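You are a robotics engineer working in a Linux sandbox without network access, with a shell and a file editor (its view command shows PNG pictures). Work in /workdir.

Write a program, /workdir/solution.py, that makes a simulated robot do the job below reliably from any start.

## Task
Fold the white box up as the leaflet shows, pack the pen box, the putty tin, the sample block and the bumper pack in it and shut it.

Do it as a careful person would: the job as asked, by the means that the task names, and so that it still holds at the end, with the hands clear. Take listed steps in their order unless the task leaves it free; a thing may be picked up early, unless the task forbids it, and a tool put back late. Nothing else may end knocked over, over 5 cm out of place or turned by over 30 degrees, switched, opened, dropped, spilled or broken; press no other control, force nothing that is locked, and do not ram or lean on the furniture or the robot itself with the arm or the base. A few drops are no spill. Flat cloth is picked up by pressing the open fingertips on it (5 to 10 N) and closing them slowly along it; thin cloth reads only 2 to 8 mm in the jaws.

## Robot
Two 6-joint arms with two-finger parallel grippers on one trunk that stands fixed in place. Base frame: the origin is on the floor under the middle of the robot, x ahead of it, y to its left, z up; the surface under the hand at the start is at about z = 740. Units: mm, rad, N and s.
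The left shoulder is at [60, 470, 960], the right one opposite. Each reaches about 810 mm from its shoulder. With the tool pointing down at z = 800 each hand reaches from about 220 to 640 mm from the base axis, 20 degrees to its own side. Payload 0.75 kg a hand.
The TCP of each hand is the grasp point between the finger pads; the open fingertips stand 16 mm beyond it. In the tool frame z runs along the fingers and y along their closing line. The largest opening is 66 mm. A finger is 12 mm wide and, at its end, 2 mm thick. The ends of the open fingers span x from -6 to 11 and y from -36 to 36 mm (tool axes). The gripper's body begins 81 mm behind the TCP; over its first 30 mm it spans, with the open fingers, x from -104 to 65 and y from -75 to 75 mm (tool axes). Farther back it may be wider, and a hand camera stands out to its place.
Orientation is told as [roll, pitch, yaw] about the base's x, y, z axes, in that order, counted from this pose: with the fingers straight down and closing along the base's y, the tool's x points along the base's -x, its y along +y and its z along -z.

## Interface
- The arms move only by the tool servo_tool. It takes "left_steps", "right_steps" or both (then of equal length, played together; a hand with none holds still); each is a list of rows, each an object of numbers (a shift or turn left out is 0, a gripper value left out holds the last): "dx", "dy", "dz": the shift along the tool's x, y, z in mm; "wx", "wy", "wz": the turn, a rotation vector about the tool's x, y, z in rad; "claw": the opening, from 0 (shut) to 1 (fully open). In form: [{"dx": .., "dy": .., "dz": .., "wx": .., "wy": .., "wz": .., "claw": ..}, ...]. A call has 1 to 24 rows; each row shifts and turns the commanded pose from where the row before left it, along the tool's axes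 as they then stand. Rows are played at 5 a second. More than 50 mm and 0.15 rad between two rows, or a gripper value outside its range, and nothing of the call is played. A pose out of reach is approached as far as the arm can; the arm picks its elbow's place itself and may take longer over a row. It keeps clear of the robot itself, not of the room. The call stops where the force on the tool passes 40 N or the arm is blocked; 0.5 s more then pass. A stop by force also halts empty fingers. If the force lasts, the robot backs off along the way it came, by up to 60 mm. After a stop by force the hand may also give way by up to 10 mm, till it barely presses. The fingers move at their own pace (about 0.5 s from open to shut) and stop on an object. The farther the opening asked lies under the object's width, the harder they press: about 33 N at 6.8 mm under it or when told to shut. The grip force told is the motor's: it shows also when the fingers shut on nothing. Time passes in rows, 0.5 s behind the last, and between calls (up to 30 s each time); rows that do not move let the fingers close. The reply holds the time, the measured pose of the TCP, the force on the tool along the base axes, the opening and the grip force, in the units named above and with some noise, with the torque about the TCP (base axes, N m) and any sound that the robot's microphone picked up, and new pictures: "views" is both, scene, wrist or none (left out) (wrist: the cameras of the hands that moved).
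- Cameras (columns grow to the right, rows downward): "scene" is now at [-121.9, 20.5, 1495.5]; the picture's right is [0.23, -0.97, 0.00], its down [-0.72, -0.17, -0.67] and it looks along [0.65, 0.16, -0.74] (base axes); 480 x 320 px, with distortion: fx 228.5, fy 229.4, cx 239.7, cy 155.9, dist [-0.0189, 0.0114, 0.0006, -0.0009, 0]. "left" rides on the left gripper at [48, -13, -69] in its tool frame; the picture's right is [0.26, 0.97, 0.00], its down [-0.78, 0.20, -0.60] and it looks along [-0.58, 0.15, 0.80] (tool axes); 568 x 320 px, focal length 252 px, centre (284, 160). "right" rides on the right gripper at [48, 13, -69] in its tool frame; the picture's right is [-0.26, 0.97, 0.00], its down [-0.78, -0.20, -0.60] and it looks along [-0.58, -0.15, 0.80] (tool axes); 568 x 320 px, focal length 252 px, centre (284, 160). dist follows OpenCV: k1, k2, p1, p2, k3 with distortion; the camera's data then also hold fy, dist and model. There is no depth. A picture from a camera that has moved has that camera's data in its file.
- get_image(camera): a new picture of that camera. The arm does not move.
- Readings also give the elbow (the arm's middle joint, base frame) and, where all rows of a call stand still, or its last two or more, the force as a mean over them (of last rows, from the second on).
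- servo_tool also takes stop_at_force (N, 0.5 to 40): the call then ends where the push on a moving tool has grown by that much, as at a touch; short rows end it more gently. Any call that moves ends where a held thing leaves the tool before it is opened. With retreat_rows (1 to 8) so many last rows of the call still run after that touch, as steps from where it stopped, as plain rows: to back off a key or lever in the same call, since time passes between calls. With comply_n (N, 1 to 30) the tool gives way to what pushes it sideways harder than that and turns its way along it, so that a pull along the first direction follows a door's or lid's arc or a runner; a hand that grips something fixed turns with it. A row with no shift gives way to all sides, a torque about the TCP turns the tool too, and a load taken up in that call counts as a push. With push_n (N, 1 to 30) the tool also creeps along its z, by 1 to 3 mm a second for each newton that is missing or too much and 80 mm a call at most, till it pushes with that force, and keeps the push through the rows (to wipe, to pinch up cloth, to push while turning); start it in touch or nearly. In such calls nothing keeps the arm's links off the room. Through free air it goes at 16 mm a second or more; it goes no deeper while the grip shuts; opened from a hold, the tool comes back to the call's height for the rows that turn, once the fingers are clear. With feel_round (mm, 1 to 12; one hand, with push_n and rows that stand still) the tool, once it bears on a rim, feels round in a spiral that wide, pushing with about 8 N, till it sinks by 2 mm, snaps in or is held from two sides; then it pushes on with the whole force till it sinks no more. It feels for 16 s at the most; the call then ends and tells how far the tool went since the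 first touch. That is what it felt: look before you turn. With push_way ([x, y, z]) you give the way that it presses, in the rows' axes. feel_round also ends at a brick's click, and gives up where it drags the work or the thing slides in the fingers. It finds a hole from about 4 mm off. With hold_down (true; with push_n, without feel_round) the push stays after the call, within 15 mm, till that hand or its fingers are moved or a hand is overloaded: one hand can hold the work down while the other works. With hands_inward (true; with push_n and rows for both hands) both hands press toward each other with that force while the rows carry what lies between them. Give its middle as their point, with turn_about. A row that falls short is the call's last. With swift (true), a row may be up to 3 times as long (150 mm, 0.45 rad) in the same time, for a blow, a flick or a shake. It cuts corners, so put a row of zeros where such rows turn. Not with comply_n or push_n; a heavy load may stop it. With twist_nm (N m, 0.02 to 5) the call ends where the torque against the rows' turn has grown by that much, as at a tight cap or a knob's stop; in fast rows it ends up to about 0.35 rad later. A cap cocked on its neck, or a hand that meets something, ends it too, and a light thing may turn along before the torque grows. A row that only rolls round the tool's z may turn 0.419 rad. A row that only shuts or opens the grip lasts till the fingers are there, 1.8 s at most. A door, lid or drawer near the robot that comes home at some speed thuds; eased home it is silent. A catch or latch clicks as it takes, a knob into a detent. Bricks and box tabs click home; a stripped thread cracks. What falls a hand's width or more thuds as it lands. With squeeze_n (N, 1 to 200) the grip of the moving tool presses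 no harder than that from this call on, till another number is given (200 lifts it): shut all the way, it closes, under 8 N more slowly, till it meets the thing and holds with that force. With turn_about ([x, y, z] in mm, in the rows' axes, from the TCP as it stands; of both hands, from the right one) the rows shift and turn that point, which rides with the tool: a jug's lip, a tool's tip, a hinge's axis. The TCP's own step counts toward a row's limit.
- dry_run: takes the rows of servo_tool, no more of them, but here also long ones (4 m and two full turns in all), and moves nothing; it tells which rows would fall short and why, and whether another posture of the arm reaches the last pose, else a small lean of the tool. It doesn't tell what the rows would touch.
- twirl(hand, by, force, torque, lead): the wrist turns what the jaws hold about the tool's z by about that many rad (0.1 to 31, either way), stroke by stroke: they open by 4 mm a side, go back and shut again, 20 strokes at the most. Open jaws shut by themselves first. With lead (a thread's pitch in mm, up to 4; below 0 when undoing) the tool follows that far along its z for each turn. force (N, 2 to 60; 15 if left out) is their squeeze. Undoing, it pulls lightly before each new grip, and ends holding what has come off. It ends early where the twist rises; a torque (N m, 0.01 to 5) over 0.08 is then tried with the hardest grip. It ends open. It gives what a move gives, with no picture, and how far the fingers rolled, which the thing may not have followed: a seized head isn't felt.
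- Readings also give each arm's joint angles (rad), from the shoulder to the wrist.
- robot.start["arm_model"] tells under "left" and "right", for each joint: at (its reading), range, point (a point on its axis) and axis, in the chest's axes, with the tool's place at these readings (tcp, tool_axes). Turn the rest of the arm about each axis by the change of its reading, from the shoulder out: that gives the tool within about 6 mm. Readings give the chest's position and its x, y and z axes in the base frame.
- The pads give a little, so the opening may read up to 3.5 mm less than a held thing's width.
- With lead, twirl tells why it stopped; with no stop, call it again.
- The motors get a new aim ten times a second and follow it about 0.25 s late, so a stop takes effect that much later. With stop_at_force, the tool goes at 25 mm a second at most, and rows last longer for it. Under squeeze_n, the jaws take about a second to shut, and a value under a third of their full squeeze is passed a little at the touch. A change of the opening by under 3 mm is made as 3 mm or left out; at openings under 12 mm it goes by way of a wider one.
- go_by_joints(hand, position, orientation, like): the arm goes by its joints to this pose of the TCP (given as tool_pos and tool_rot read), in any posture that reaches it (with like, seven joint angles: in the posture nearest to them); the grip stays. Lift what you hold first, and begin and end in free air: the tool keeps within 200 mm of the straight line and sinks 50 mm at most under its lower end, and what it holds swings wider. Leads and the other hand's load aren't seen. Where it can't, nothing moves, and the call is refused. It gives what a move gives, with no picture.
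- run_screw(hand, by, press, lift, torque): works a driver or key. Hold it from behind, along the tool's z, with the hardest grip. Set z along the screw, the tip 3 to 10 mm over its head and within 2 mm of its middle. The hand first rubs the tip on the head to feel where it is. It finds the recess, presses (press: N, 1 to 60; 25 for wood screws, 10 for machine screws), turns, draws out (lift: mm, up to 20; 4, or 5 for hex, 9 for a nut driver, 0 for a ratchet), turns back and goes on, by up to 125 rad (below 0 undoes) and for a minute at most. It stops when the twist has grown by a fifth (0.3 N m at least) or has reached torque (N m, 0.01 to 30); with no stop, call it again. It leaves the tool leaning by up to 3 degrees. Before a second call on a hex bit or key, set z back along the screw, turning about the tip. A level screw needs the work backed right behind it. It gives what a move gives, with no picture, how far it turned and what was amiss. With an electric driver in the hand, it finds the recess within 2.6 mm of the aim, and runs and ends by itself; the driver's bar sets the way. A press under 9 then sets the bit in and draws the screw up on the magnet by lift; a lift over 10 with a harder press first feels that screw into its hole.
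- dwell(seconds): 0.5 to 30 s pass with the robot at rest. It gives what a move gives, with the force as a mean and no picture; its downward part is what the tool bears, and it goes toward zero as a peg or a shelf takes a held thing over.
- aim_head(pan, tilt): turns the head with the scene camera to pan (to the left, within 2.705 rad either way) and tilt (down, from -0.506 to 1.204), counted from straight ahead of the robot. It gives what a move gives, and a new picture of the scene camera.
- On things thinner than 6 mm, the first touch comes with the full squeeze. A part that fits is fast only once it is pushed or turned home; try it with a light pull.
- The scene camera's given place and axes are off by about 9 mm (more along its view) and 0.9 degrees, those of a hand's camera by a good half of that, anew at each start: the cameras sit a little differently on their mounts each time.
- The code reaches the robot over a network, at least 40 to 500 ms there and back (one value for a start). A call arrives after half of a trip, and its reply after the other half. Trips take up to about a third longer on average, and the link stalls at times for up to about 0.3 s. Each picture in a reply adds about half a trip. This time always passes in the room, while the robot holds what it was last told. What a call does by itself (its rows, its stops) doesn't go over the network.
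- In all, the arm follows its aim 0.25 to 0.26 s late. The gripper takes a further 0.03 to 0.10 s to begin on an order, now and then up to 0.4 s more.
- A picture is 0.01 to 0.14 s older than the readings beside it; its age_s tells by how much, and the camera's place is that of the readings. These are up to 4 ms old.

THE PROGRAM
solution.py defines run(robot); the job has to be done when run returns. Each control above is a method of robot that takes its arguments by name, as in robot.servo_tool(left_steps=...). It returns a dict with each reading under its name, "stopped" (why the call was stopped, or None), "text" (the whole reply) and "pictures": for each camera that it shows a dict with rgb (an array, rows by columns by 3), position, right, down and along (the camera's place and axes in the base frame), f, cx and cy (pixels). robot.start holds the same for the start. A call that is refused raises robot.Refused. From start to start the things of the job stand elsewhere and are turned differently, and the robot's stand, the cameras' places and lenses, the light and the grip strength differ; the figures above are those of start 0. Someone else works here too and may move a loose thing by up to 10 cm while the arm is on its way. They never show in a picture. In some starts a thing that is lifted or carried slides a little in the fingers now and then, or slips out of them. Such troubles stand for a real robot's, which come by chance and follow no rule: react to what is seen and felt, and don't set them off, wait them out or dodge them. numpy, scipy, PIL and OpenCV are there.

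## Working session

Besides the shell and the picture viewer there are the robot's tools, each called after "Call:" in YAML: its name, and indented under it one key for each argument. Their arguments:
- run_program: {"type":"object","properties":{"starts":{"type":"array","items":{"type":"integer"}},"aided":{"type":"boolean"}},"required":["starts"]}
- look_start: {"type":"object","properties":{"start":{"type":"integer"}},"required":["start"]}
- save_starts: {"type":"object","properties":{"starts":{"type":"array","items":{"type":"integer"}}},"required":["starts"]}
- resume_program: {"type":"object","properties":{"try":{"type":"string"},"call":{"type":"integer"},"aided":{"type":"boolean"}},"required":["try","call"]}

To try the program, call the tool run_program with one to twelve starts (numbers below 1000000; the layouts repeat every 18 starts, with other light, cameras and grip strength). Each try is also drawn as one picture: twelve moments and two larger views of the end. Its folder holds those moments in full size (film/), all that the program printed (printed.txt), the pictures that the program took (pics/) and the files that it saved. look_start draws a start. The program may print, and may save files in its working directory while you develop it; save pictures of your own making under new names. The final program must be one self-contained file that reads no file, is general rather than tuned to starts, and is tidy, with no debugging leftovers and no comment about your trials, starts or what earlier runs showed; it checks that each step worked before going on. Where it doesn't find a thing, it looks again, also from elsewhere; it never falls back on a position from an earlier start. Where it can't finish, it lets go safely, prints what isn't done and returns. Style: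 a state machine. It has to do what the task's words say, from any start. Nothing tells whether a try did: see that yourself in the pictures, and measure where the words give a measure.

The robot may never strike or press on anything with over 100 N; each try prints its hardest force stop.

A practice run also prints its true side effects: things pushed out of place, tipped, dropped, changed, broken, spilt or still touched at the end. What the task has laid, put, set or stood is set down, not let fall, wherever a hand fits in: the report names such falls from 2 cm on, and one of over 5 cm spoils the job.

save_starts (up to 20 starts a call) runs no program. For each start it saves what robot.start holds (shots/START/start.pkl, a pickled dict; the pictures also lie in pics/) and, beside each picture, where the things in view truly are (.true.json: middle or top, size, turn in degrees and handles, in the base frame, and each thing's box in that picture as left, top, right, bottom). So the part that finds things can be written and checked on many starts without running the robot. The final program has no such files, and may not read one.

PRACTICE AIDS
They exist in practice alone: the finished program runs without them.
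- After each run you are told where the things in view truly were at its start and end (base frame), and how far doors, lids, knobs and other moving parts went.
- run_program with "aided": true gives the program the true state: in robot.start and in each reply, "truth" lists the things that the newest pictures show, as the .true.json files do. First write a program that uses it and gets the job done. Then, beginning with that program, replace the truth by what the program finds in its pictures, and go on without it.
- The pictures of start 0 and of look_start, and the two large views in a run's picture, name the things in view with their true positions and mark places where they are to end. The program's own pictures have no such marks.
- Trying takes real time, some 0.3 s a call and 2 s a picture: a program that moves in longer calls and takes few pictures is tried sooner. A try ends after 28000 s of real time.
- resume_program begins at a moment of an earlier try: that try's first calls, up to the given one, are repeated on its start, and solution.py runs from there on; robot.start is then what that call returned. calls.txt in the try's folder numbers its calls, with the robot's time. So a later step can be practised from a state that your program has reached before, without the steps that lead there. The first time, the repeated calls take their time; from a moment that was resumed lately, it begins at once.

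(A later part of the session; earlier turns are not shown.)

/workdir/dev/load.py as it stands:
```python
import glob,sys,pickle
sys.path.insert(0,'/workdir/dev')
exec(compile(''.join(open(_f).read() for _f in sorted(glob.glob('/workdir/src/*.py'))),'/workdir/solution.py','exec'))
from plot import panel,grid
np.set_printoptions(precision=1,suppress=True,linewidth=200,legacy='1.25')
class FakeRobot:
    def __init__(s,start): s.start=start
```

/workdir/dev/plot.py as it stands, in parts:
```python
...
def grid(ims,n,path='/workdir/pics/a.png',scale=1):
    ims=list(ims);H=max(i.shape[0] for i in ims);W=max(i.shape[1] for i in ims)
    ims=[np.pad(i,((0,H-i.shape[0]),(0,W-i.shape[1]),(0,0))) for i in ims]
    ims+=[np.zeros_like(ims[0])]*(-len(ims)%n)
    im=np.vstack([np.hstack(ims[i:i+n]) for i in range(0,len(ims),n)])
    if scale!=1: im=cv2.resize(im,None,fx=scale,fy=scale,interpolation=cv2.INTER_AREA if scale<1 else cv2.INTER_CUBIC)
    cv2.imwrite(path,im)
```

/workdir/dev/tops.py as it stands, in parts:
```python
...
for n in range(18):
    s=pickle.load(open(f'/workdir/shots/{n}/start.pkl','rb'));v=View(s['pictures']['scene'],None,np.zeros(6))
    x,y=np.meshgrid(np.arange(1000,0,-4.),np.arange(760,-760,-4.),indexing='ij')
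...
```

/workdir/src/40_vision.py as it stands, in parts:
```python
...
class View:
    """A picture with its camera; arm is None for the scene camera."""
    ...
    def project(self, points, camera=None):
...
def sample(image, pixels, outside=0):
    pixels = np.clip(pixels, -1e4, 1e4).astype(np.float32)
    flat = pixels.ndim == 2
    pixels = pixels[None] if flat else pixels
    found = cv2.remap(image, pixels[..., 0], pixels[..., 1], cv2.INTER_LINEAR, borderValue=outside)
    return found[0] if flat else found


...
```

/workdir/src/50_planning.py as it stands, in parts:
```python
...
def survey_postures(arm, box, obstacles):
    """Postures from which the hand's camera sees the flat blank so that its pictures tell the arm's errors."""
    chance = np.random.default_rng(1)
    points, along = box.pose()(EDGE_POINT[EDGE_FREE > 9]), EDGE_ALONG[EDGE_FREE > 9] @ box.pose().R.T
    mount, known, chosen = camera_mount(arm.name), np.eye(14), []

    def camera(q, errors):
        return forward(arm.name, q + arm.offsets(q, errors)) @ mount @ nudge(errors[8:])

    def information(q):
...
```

View /workdir/pics/a.png

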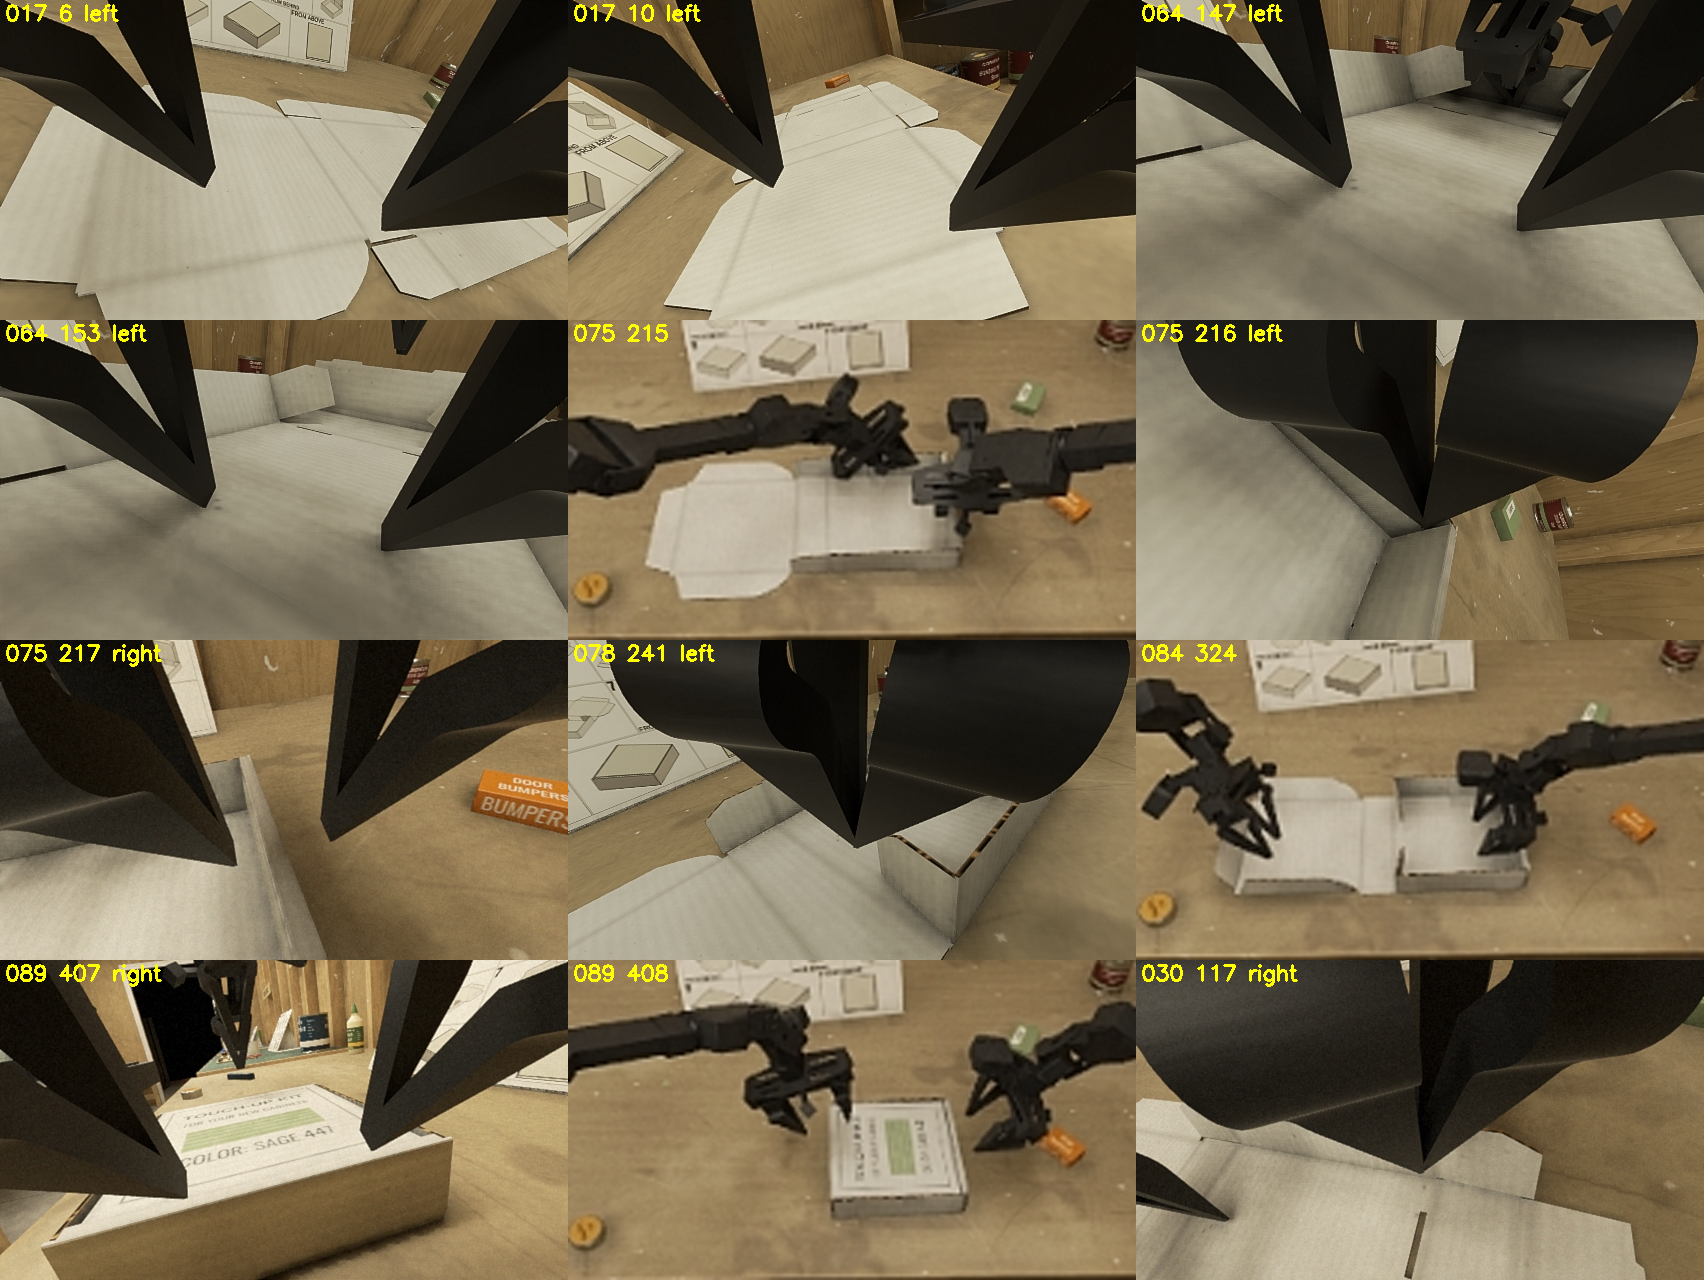

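```bash
cd /workdir; sed -n '/def hook_over/,/def fold_ear/p' runs/030_start3/solution.py; sed -n 1,45p runs/030_start3/log.txt | cut -c1-150; echo; grep -v "^   " runs/072_start3/log.txt | cut -c1-170 | head -50
```

```text
    def hook_over(self, arm, name, width, places, peak, force):
        """Fold a panel whose edge stands off the table, with a finger behind it, and hold it till it has set."""
        crease, start = self.box.crease(name), self.box.angles[name]
        angles = rad(np.linspace(start, peak, 12))

        def stroke(tilt, along, lean, flip):
            R = self.astride(name, lean, flip, -tilt)
            pad = rad(85 - tilt)
            depth = min(width * np.sin(angles[0]) / np.sin(pad) - 2, 0.27 * width)
            tips = [rot_y(a) @ (-width, along, -1.5) + depth * rot_y(max(a, pad))[:, 0] for a in angles]
            return [tip_at(crease(tip), R, low_corner(R, JAW, flip))
                    for tip in [tips[0] - (7 + depth * np.cos(pad), 0, 0)] + tips]

        poses = stroke(*self.best(arm, stroke, itertools.product((25, 15, 5, 0), places, LEANS, (1, -1))))
        pushes = [crease.R @ rot_y(a) @ (3.0 * max(np.cos(a), 0), 0, force) for a in angles]
        self.approach(arm, poses[0], 1.0, 15)
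        self.rig.follow(arm, poses[1:], pushes)
        self.rig.call("dwell", seconds=7)
        self.rig.follow(arm, [poses[-3], poses[-6], poses[-6].shifted(crease.R @ (-8, 0, 30))], [0 * UP] * 3, step=12)

    def sweep(self, arm, name, spot, states, force, options):
        """Push a spot of a panel's outer face through these states of the box with the shut fingers."""
        frames = [state.frames()[name] for state in states]

        def stroke(*option):
            R = leaning(arm.name, frames[0](spot), *rad(option))
            return [tip_at(placing(spot), R) for placing in frames]

        poses = stroke(*self.best(arm, stroke, options, 0.0))
        self.approach(arm, poses[0], 0.0, 35)
        self.rig.follow(arm, poses[1:], [force * placing.R[:, 2] for placing in frames[1:]])
        self.rig.call("dwell", seconds=6)
        return poses

    def fold_ear(self, arm, name):
best left 1.0 (20, 30)
66 L21 [-2.1 50.3 64.3] e[-3.3 -0.6 0.3] F[-3 4 1] o66.0 g0   [422 -48 742 y2 t0] 
67 L8 [-2.2 48.5 4.1] e[-3.4 -2.3 0.1] F[-4 4 3] o66.0 g0   [422 -48 741 y2 t0] 
68 L4 [-2.1 48.8 4. ] e[-3.3 -2.1 -0. ] F[ 4 -5 19] o65.9 g0   [421 -46 741 y2 t0] 
best right 0.72 (60, -36, 1)
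70 R19 [114.5 -55.4 30. ] e[-0.9 0.6 0.7] F[-7 -3 1] o66.0 g0   
71 R4 [114.8 -55.6 5.6] e[-0.6 0.4 1.3] F[-5 -2 2] o66.0 g0   
72 R9 [106. -56.1 2.8] e[-2.1 -0.1 -0.3] F[ 6 -3 26] o66.0 g0   [420 -45 741 y1 t0] 
73 R1 [108.4 -55.5 3.5] e[-1.8 0.4 0.5] F[ 4 -2 21] o61.7 g8   
74 R7 [ 95.4 -55.9 16.3] e[-7.7 0. -3.5] F[-2 -6 21] o43.4 g0   [420 -45 741 y1 t0] s+=4
75 R4 [103.7 -56.2 23.3] e[ 0.7 -0.3 3.5] F[-2 0 0] o46.6 g0   
76 R4 [104.9 -56.6 35.8] e[-0.1 -0.6 -0.1] F[ 1 0 -2] o66.0 g0   
best right 1.0 (15, 40, -43, -1)
78 R24 [117. -31.5 29.4] e[-0. -0.4 -0.6] F[-7 -2 2] o66.0 g0   [419 -45 741 y1 t0] s+=4
79 R2 [117. -36.9 26.9] e[-0. -0.5 -0.4] F[-8 -3 2] o66.0 g0   
80 R2 [116.6 -37.7 11.7] e[-0.4 -1.3 -0.5] F[-7 -3 2] o66.0 g0   
81 R24 [ 35.1 -36. 52.3] e[-2.9 0.4 -1.5] F[ 8 1 -2] o66.0 g0   [418 -45 741 y1 t0] s+=122
82 dwell   [418 -45 741 y1 t0] s+=66
83 R8 [ 88.7 -36.8 84.7] e[ 0.5 -0.5 -0.4] F[-1 0 -2] o66.0 g0   [417 -45 741 y1 t0] s+=64
best right 1.0 (-40, 10, -1)
85 R24 [-28.7 -22.3 184.2] e[0.6 0.1 0.1] F[4 3 0] o66.0 g0   
86 R19 [-115. -33.2 27.2] e[ 0.2 1.9 -0.1] F[-3 -3 0] o66.0 g0   
87 R4 [-115.4 -35.5 2.8] e[-0.2 -0.4 0.6] F[ 0 -1 6] o66.0 g0   
88 R9 [-114. -35.3 1.2] e[-5.9 -0.2 0.2] F[-12 -7 27] o64.1 g0   
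89 R1 [-110.7 -36.1 1.1] e[-0.6 -1.1 0.2] F[-3 5 11] o56.3 g8   
90 R7 [-105.1 -35.4 15.8] e[-1. -0.3 -2.3] F[-17 -12 31] o53.5 g9   [417 -45 741 y1 t0] s-=38 s+=64
91 R4 [-102.6 -34.1 20.7] e[1.5 1. 2.6] F[-1 -1 -2] o47.2 g0   [418 -45 741 y1 t0] s-=14 s+=64
92 R4 [-105.3 -34.7 34.2] e[0.8 0.4 0.1] F[ 5 4 -2] o66.0 g0   
best right 1.0 (15, -40, 10, 1)
94 R24 [-101.1 -48.5 23.2] e[0.6 1. 0.4] F[ 3 4 -2] o66.0 g0   
95 R12 [-114.3 -34.9 24.7] e[ 0.9 0.2 -0.1] F[ 2 3 -2] o66.0 g0   
96 R2 [-115.5 -34.9 10.1] e[-0.4 0.1 0.3] F[1 0 1] o66.0 g0   
97 R18 [-40.8 -36.1 43.1] e[ 1.2 -1.1 -0.2] F[-7 -2 3] o66.0 g0   [418 -44 741 y1 t0] s-=119 s+=64
98 dwell   [418 -44 741 y1 t0] s-=120 s+=64
99 R7 [-80.9 -34.8 74.6] e[ 0.1 0.3 -0.8] F[ 2 3 -2] o66.0 g0   [418 -44 741 y1 t0] s-=70 s+=64
==== MARK sides call 101 t 251.9
best right 1.0 (20, -15, 0)
102 R9 [-120.3 -124. 55.4] e[-0.8 1. 0.3] F[ 2 2 -3] o19.2 g0   
103 R5 [-121. -124.8 19.7] e[-1.5 0.3 -0.4] F[1 0 2] o0.0 g3   
104 R24 [-72.4 -72.6 37.9] e[-0.6 0.1 0.3] F[-2 -4 4] o0.0 g3   [418 -44 741 y1 t0] s-=80 s+=64 fe-=154
105 R2 [-78.5 -64.7 36. ] e[-1.8 1.4 0.2] F[-1 -4 3] o0.0 g4   [418 -44 741 y1 t0] s-=69 s+=64 fe-=161
106 dwell   [418 -44 741 y1 t0] s-=66 s+=64 fe-=158
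107 R8 [ -68. -104.6 78.5] e[-0.1 0.2 -0.5] F[ 1 3 -3] o0.0 g3   [418 -44 741 y1 t0] s-=64 s+=64 fe-=93
108 get_image   [418 -44 741 y1 t0] s-=64 s+=64
109 get_image   [418 -44 741 y1 t0] s-=64 s+=64 fe-=93

155 get_image   [420 -43 741 y2 t0] s-=64 s+=66 fe-=72 fe+=74 front=15 rim=63
best left 1.0 (-36, 1)
161 L1 [-99. 56.3 8.4] e[-0.6 0.3 -0.9] F[-1 -1 29] o65.4 g0   [420 -43 741 y2 t0] s-=64 s+=66 fe-=71 fe+=74 front=15 rim=63
162 R6 [ -29.6 -168.4 74. ] e[ 0.3 0.2 -1.2] F[ 3 1 -2] o65.6 g0   [420 -43 741 y2 t0] s-=64 fe-=71 fe+=74 front=15 rim=63
163 R4 [ -31.7 -159.3 1.5] e[-1.6 -0.7 -0.6] F[-3 -1 2] o65.6 g0   [420 -43 741 y2 t0] s-=64 s+=66 fe-=71 fe+=74 front=15 rim=63
164 R2 [ -30.7 -138.3 1.8] e[-0.8 -0.2 0.2] F[-3 -2 2] o65.6 g0   
165 R1 [ -29.7 -135.4 8.4] e[ 0.4 -0.6 -2.2] F[-1 0 -3] o65.8 g0   [420 -43 741 y2 t0] s-=64 s+=66 fe-=71 fe+=74 front=22 rim=63
166 R2 [ -29.6 -131.2 18.8] e[ 0.7 -3.1 -3.1] F[ 0 -1 -5] o66.0 g1   [420 -43 741 y2 t0] s-=64 s+=66 fe-=71 fe+=74 front=35 rim=63
167 R5 [ -29.3 -124.7 27.5] e[ 1.2 -3.8 -1.9] F[-4 -5 -1] o66.0 g1   [420 -43 741 y2 t0] s-=64 s+=66 fe-=71 fe+=74 front=49 rim=63
168 L7 [-82.6 58.3 6. ] e[-4. 2.3 -0.6] F[-5 8 32] o26.2 g2   [418 -41 741 y2 t0] s-=92 s+=66 fe-=88 fe+=74 front=48 rim=63
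169 L1 [-82.2 58. 6.1] e[-3.7 2. -0.4] F[-7 11 31] o26.2 g2   [419 -41 741 y2 t0] s-=92 s+=66 fe-=88 fe+=74 front=48 rim=63
170 R4 [ -28.8 -115.9 35.2] e[ 1.4 -2.8 1. ] F[-4 -6 1] o66.0 g1   [419 -41 741 y2 t0] s-=92 s+=66 fe-=89 fe+=77 front=61 rim=62
171 R4 [ -27.6 -108.1 38.9] e[ 2.6 -1.6 2.2] F[-3 -7 2] o66.0 g1   [419 -41 741 y2 t0] s-=92 s+=66 fe-=89 fe+=87 front=72 rim=61
172 R3 [ -26.7 -102.9 40.1] e[ 3.5 -1.2 2.5] F[-2 -7 2] o66.0 g1   [419 -41 741 y2 t0] s-=92 s+=66 fe-=89 fe+=96 front=80 rim=58
173 R2 [ -27.5 -100. 38. ] e[ 2.6 -1.1 0. ] F[-2 -7 1] o66.0 g1   [419 -41 741 y2 t0] s-=92 s+=66 fe-=90 fe+=102 front=84 rim=56
174 R4 [-29.8 -96.9 10.7] e[0.3 1.6 1.9] F[-2 -6 2] o66.0 g1   [419 -41 741 y2 t0] s-=92 s+=66 fe-=90 fe+=106 front=87 rim=55
175 R3 [-29.7 -96.2 9.2] e[0.6 2.3 0.6] F[ 1 -2 26] o65.6 g0   [419 -41 741 y2 t0] s-=92 s+=66 fe-=90 fe+=107 front=88 rim=54
176 R5 [-30. -96.3 8.7] e[0.3 2.3 0.1] F[ 1 3 26] o64.4 g10   [419 -41 741 y2 t0] s-=92 s+=66 fe-=90 fe+=110 front=90 rim=54
==== MARK anvil call 177 t 406.0
178 L8 [-99.5 56.8 9.9] e[-1.1 0.8 0.6] F[ 3 -1 7] o65.9 g0   [419 -41 741 y2 t0] s-=88 s+=66 fe-=90 fe+=110 front=90 rim=54
179 L8 [-99.4 55.4 73.6] e[-1.1 -0.6 -0.8] F[ 0 -1 -3] o66.0 g0   
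best left 1.0 (30, 0, 0)
180 L24 [129.5 49.5 115.6] e[ 0.9 1.6 -1.2] F[-3 5 1] o0.0 g18   
181 L4 [130.5 61.8 64.6] e[-3. 1.8 -3.4] F[-3 3 0] o0.0 g18   
182 L4 [132.8 61.7 36.7] e[-0.7 1.7 -1.3] F[-1 0 1] o0.0 g18   
183 L2 [121.7 60.4 38.8] e[2.2 0.4 0.8] F[ 6 -4 -2] o0.0 g18   [419 -41 741 y2 t0] s-=88 s+=67 fe-=90 fe+=110 front=90 rim=54
184 L1 [115.7 60.4 42.4] e[4.2 0.4 4.4] F[ 6 -5 0] o0.0 g18   [419 -41 741 y2 t0] s-=88 s+=74 fe-=90 fe+=105 front=90 rim=54
185 L1 [110.5 60.8 43.3] e[5. 0.8 5.3] F[ 6 -5 1] o0.0 g18   [419 -41 741 y2 t0] s-=88 s+=80 fe-=90 fe+=99 front=90 rim=54
186 L1 [105.1 60.4 44.2] e[4.6 0.4 6.2] F[ 6 -3 2] o0.0 g18   [419 -41 741 y2 t0] s-=88 s+=87 fe-=90 fe+=92 front=90 rim=54
187 L1 [101.5 60.8 44.3] e[5. 0.8 6.3] F[ 7 -5 3] o0.0 g18   [419 -41 741 y2 t0] s-=88 s+=91 fe-=90 fe+=90 front=90 rim=54
188 L1 [100.8 60.7 44.7] e[4.3 0.7 6.7] F[ 4 -1 0] o0.0 g17   [419 -41 741 y2 t0] s-=88 s+=92 fe-=90 fe+=90 front=90 rim=54
190 L10 [112.6 61.2 72.4] e[ 1.1 1.2 -0.6] F[ 1 0 -2] o0.0 g18   [419 -41 741 y2 t0] s-=88 s+=88 fe-=90 fe+=90 front=90 rim=54
==== MARK both call 191 t 434.6
Traceback (most recent call last):
  File "solution.py", line 1095, in run
  File "solution.py", line 1147, in experiment
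  File "solution.py", line 1152, in roll
  File "solution.py", line 1119, in poke_plan
  File "solution.py", line 894, in best
<run_path>.Trouble: the left hand has no room
```

```bash
cd /workdir; grep -v "^   " runs/064_start3/log.txt | cut -c1-160; cat runs/075_start3/log.txt | cut -c1-170; python3 - <<'E'
import json,glob
for n in range(18):
    d={}
    for f in glob.glob(f'/workdir/shots/{n}/pics/*.true.json'):
        j=json.load(open(f));j=j if isinstance(j,list) else j.get('things',j)
        for t in j: d[t['name']]=t
    print(n,' '.join(f"{k[:4]}({d[k]['centre'][0]:.0f},{d[k]['centre'][1]:.0f},{d[k].get('yaw',0):.0f})" for k in d if not k.startswith('white box ')))
E
```

```text
136 R2 [ -3.3 -162.5 32.3] e[-0.6 1.7 0.3] F[-1 -2 -3] o65.9 g1   [421 -44 741 y2 t0] s-=64 s+=66 fe-=71 fe+=74 front=7 rim=4 inner=3
137 R7 [ 1.8 -120.8 48. ] e[ 1.8 -3.6 -0.8] F[-4 -4 1] o66.0 g1   [421 -44 741 y2 t0] s-=64 s+=66 fe-=71 fe+=74 front=29 rim=6 inner=4
138 R1 [ 2.3 -119.2 48.3] e[ 2.3 -2. -0.5] F[-1 -5 -1] o66.0 g1   
139 R10 [ -0.5 -134.9 29.3] e[-0.5 4.3 2.4] F[ 0 -1 1] o2.3 g25   [421 -44 741 y2 t0] s-=64 s+=66 fe-=71 fe+=74 front=36 rim=7 inner=2
140 R6 [ -0.9 -136.7 26.5] e[-0.9 4.7 3.8] F[-3 -1 0] o2.5 g25   [421 -44 741 y2 t0] s-=64 s+=66 fe-=71 fe+=74 front=32 rim=22 inner=4
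141 R6 [ 0. -140.7 20.1] e[0. 2.5 1.9] F[-4 -2 2] o2.5 g25   [420 -44 741 y2 t0] s-=64 s+=66 fe-=71 fe+=74 front=22 rim=47 inner=4
142 R6 [ -0.9 -142. 13.8] e[-0.9 2.3 0.4] F[-4 -3 4] o2.4 g25   [420 -44 741 y2 t0] s-=64 s+=66 fe-=71 fe+=74 front=15 rim=69 inner=4
143 R6 [ -0.2 -142.4 12. ] e[-0.2 2.2 2. ] F[-4 -2 6] o2.4 g25   [420 -44 741 y2 t0] s-=64 s+=66 fe-=71 fe+=74 front=12 rim=87 inner=4
144 R5 [ -0.3 -141.9 10.8] e[-0.3 2.6 2.6] F[-5 -3 7] o2.6 g25   [420 -43 741 y2 t0] s-=64 s+=66 fe-=71 fe+=74 front=10 rim=98 inner=8
145 R4 [ -0.4 -141.1 11.2] e[-0.4 3.2 3.1] F[-4 -3 8] o2.6 g24   [420 -43 741 y2 t0] s-=64 s+=66 fe-=73 fe+=74 front=10 rim=106 inner=8
146 dwell   [420 -43 741 y2 t0] s-=64 s+=66 fe-=74 fe+=74 front=10 rim=107 inner=8
148 R10 [ -0.9 -141.7 11.9] e[-0.9 2.5 0.2] F[ 3 5 -1] o2.3 g25   [420 -43 741 y2 t0] s-=64 s+=66 fe-=72 fe+=74 front=11 rim=88 inner=4
149 R7 [ -1.1 -141.6 15. ] e[-1.1 1.8 -1.7] F[ 3 5 -2] o2.3 g25   [420 -43 741 y2 t0] s-=64 s+=66 fe-=72 fe+=74 front=15 rim=66 inner=2
150 R3 [ 0.9 -142.1 16.5] e[ 0.9 1.3 -0.1] F[ 0 0 -2] o20.3 g0   [420 -43 741 y2 t0] s-=64 s+=66 fe-=72 fe+=74 front=15 rim=63
151 R3 [ -0.7 -151.7 80. ] e[-0.7 -0.4 -1.1] F[-1 0 -3] o20.3 g0   
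==== MARK hem call 154 t 365.0
199 L1 [ 62.6 -72.2 25.3] e[2.6 0. 1.4] F[-4 7 8] o0.0 g17   [419 -41 741 y2 t0] s-=90 s+=90 fe-=90 fe+=90 front=90 rim=98 inner=47
200 L1 [ 63.3 -73.6 20.8] e[ 3.3 3.2 -0.4] F[-4 7 7] o0.0 g17   [419 -41 741 y2 t0] s-=90 s+=90 fe-=90 fe+=90 front=90 rim=98 inner=55
[-4.3  0.  -1.4]
201 R4 [-31.7 -75.7 4.1] e[-2. 4.6 0.9] F[ 4 7 13] o41.2 g3   [420 -41 741 y1 t0] s-=90 s+=90 fe-=90 fe+=90 front=90 rim=98 inner=56
202 R4 [-32.6 -84. 3.3] e[-2.9 5.6 1.1] F[ 3 7 15] o25.0 g22   [419 -42 741 y1 t0] s-=89 s+=89 fe-=90 fe+=90 front=89 rim=92 inner=69
203 dwell   [419 -42 741 y1 t0] s-=89 s+=89 fe-=90 fe+=90 front=89 rim=89 inner=74
==== MARK taken call 203 t 452.0
204 L6 [ 59.7 -51.9 66. ] e[-0.3 -0.2 -0.2] F[ 5 -5 -2] o0.0 g18   [419 -42 741 y1 t0] s-=89 s+=89 fe-=90 fe+=90 front=89 rim=88 inner=75
205 R2 [-32.6 -86.8 3.2] e[-2.9 4.6 1.1] F[-2 1 4] o19.9 g13   [419 -42 741 y1 t0] s-=88 s+=88 fe-=90 fe+=90 front=89 rim=80 inner=87
206 R1 [-32.7 -89.1 3.2] e[-3. 3.7 1.3] F[1 4 5] o16.4 g14   [418 -42 741 y1 t0] s-=88 s+=88 fe-=90 fe+=90 front=89 rim=74 inner=97
207 R1 [-32.6 -91.2 3.9] e[-2.9 2.9 1.9] F[2 4 5] o11.3 g6   [418 -42 741 y1 t0] s-=88 s+=88 fe-=90 fe+=90 front=90 rim=70 inner=107
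208 R1 [-32.6 -91. 3.9] e[-2.9 3.3 1.9] F[0 2 8] o10.0 g15   [418 -42 741 y1 t0] s-=88 s+=88 fe-=90 fe+=90 front=90 rim=70 inner=109
209 R1 [-32.5 -92.4 3.4] e[-2.8 1.9 1.4] F[0 3 8] o8.5 g22   [418 -42 742 y1 t0] s-=88 s+=88 fe-=90 fe+=90 front=90 rim=74 inner=106
==== MARK squeezed call 211 t 464.4
212 R2 [-28.7 -92.4 5.4] e[1. 1.9 3.4] F[-2 0 -1] o8.5 g23   [422 -42 743 y2 t0] s-=88 s+=88 fe-=90 fe+=90 front=90 rim=74 inner=106
213 R3 [-27.7 -92.7 5.6] e[2. 1.6 3.7] F[ 0 0 -1] o33.5 g0   [423 -43 742 y2 t0] s-=89 s+=89 fe-=90 fe+=90 front=90 rim=79 inner=100
214 R7 [-29.9 -94.8 61.5] e[-0.2 -0.5 -0.5] F[ 0 0 -2] o33.5 g0   [423 -43 742 y2 t0] s-=89 s+=89 fe-=90 fe+=90 front=90 rim=80 inner=99
217 get_image   [423 -43 742 y2 t0] s-=89 s+=89 front=90 rim=80 inner=99
==== MARK front call 218 t 472.5
0 whit(377,105,-38) pen (486,497,9) putt(321,490,25) samp(360,-306,68) bump(532,-278,167)
1 whit(420,46,-162) pen (524,368,130) putt(338,470,-164) samp(397,-369,94) bump(302,-355,57)
2 whit(461,-139,22) pen (647,262,110) putt(333,274,-8) samp(372,-375,166) bump(532,-437,135)
3 whit(463,-21,3) pen (423,545,126) putt(298,387,30) samp(692,-318,151) bump(443,-331,-142)
4 whit(449,-6,16) pen (472,529,-97) putt(318,403,50) samp(463,-379,149) bump(350,-279,130)
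5 whit(433,-83,19) pen (385,372,-86) putt(459,350,170) samp(629,-355,134) bump(492,-410,-17)
6 whit(422,-147,-15) pen (421,336,-68) putt(565,374,-80) samp(498,-498,-15) bump(593,-427,138)
7 whit(451,83,4) pen (373,570,-3) putt(581,472,105) samp(383,-263,127) bump(561,-231,-160)
8 whit(387,-92,2) pen (407,398,-27) putt(562,312,101) samp(476,-541,115) bump(444,-418,6)
9 whit(303,1,6) pen (560,328,63) putt(245,461,-171) samp(448,-364,-102) bump(300,-299,-162)
10 whit(485,-51,17) pen (684,188,162) putt(561,341,-129) samp(414,-346,-85) bump(577,-469,-149)
11 whit(441,-53,27) pen (580,274,-33) putt(577,374,126) samp(507,-399,-165) bump(349,-353,42)
12 whit(281,20,15) pen (430,476,39) putt(442,291,21) samp(306,-234,-4) bump(337,-336,129)
13 whit(512,-27,0) pen (464,468,90) putt(306,292,-92) samp(514,-333,109) bump(314,-377,151)
14 whit(494,-23,13) pen (544,324,145) putt(687,378,-138) samp(516,-341,-173) bump(354,-279,-123)
15 whit(482,-27,23) pen (289,351,-174) putt(436,466,-109) samp(635,-281,114) bump(411,-378,14)
16 whit(389,0,31) pen (522,295,-153) putt(367,456,-143) samp(384,-389,162) bump(279,-236,111)
17 whit(452,-35,23) pen (369,474,-138) putt(271,317,105) samp(528,-301,167) bump(398,-324,-65)
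```

```bash
cd /workdir/dev; python3 - <<'E'
from load import *
ims=[]
for n in range(18):
    s=pickle.load(open(f'/workdir/shots/{n}/start.pkl','rb'))
    v=View(s['pictures']['scene'],None,np.zeros(6))
    c=3.6
    x,y=np.meshgrid(np.arange(1000,100,-c),np.arange(800,-800,-c),indexing='ij')
    im=sample(v.rgb,v.project(np.dstack([x,y,np.full(x.shape,741.)])))[...,::-1].copy()
    px=lambda x,y:(int((800-y)/c),int((1000-x)/c))
    cv2.rectangle(im,px(405+141,-25+369),px(405-141,-25-200),(0,0,255),1);cv2.putText(im,str(n),(5,20),0,.7,(0,255,255),2)
    ims.append(im)
grid(ims,4,scale=1.0)
E
```

```text
(no output)
```

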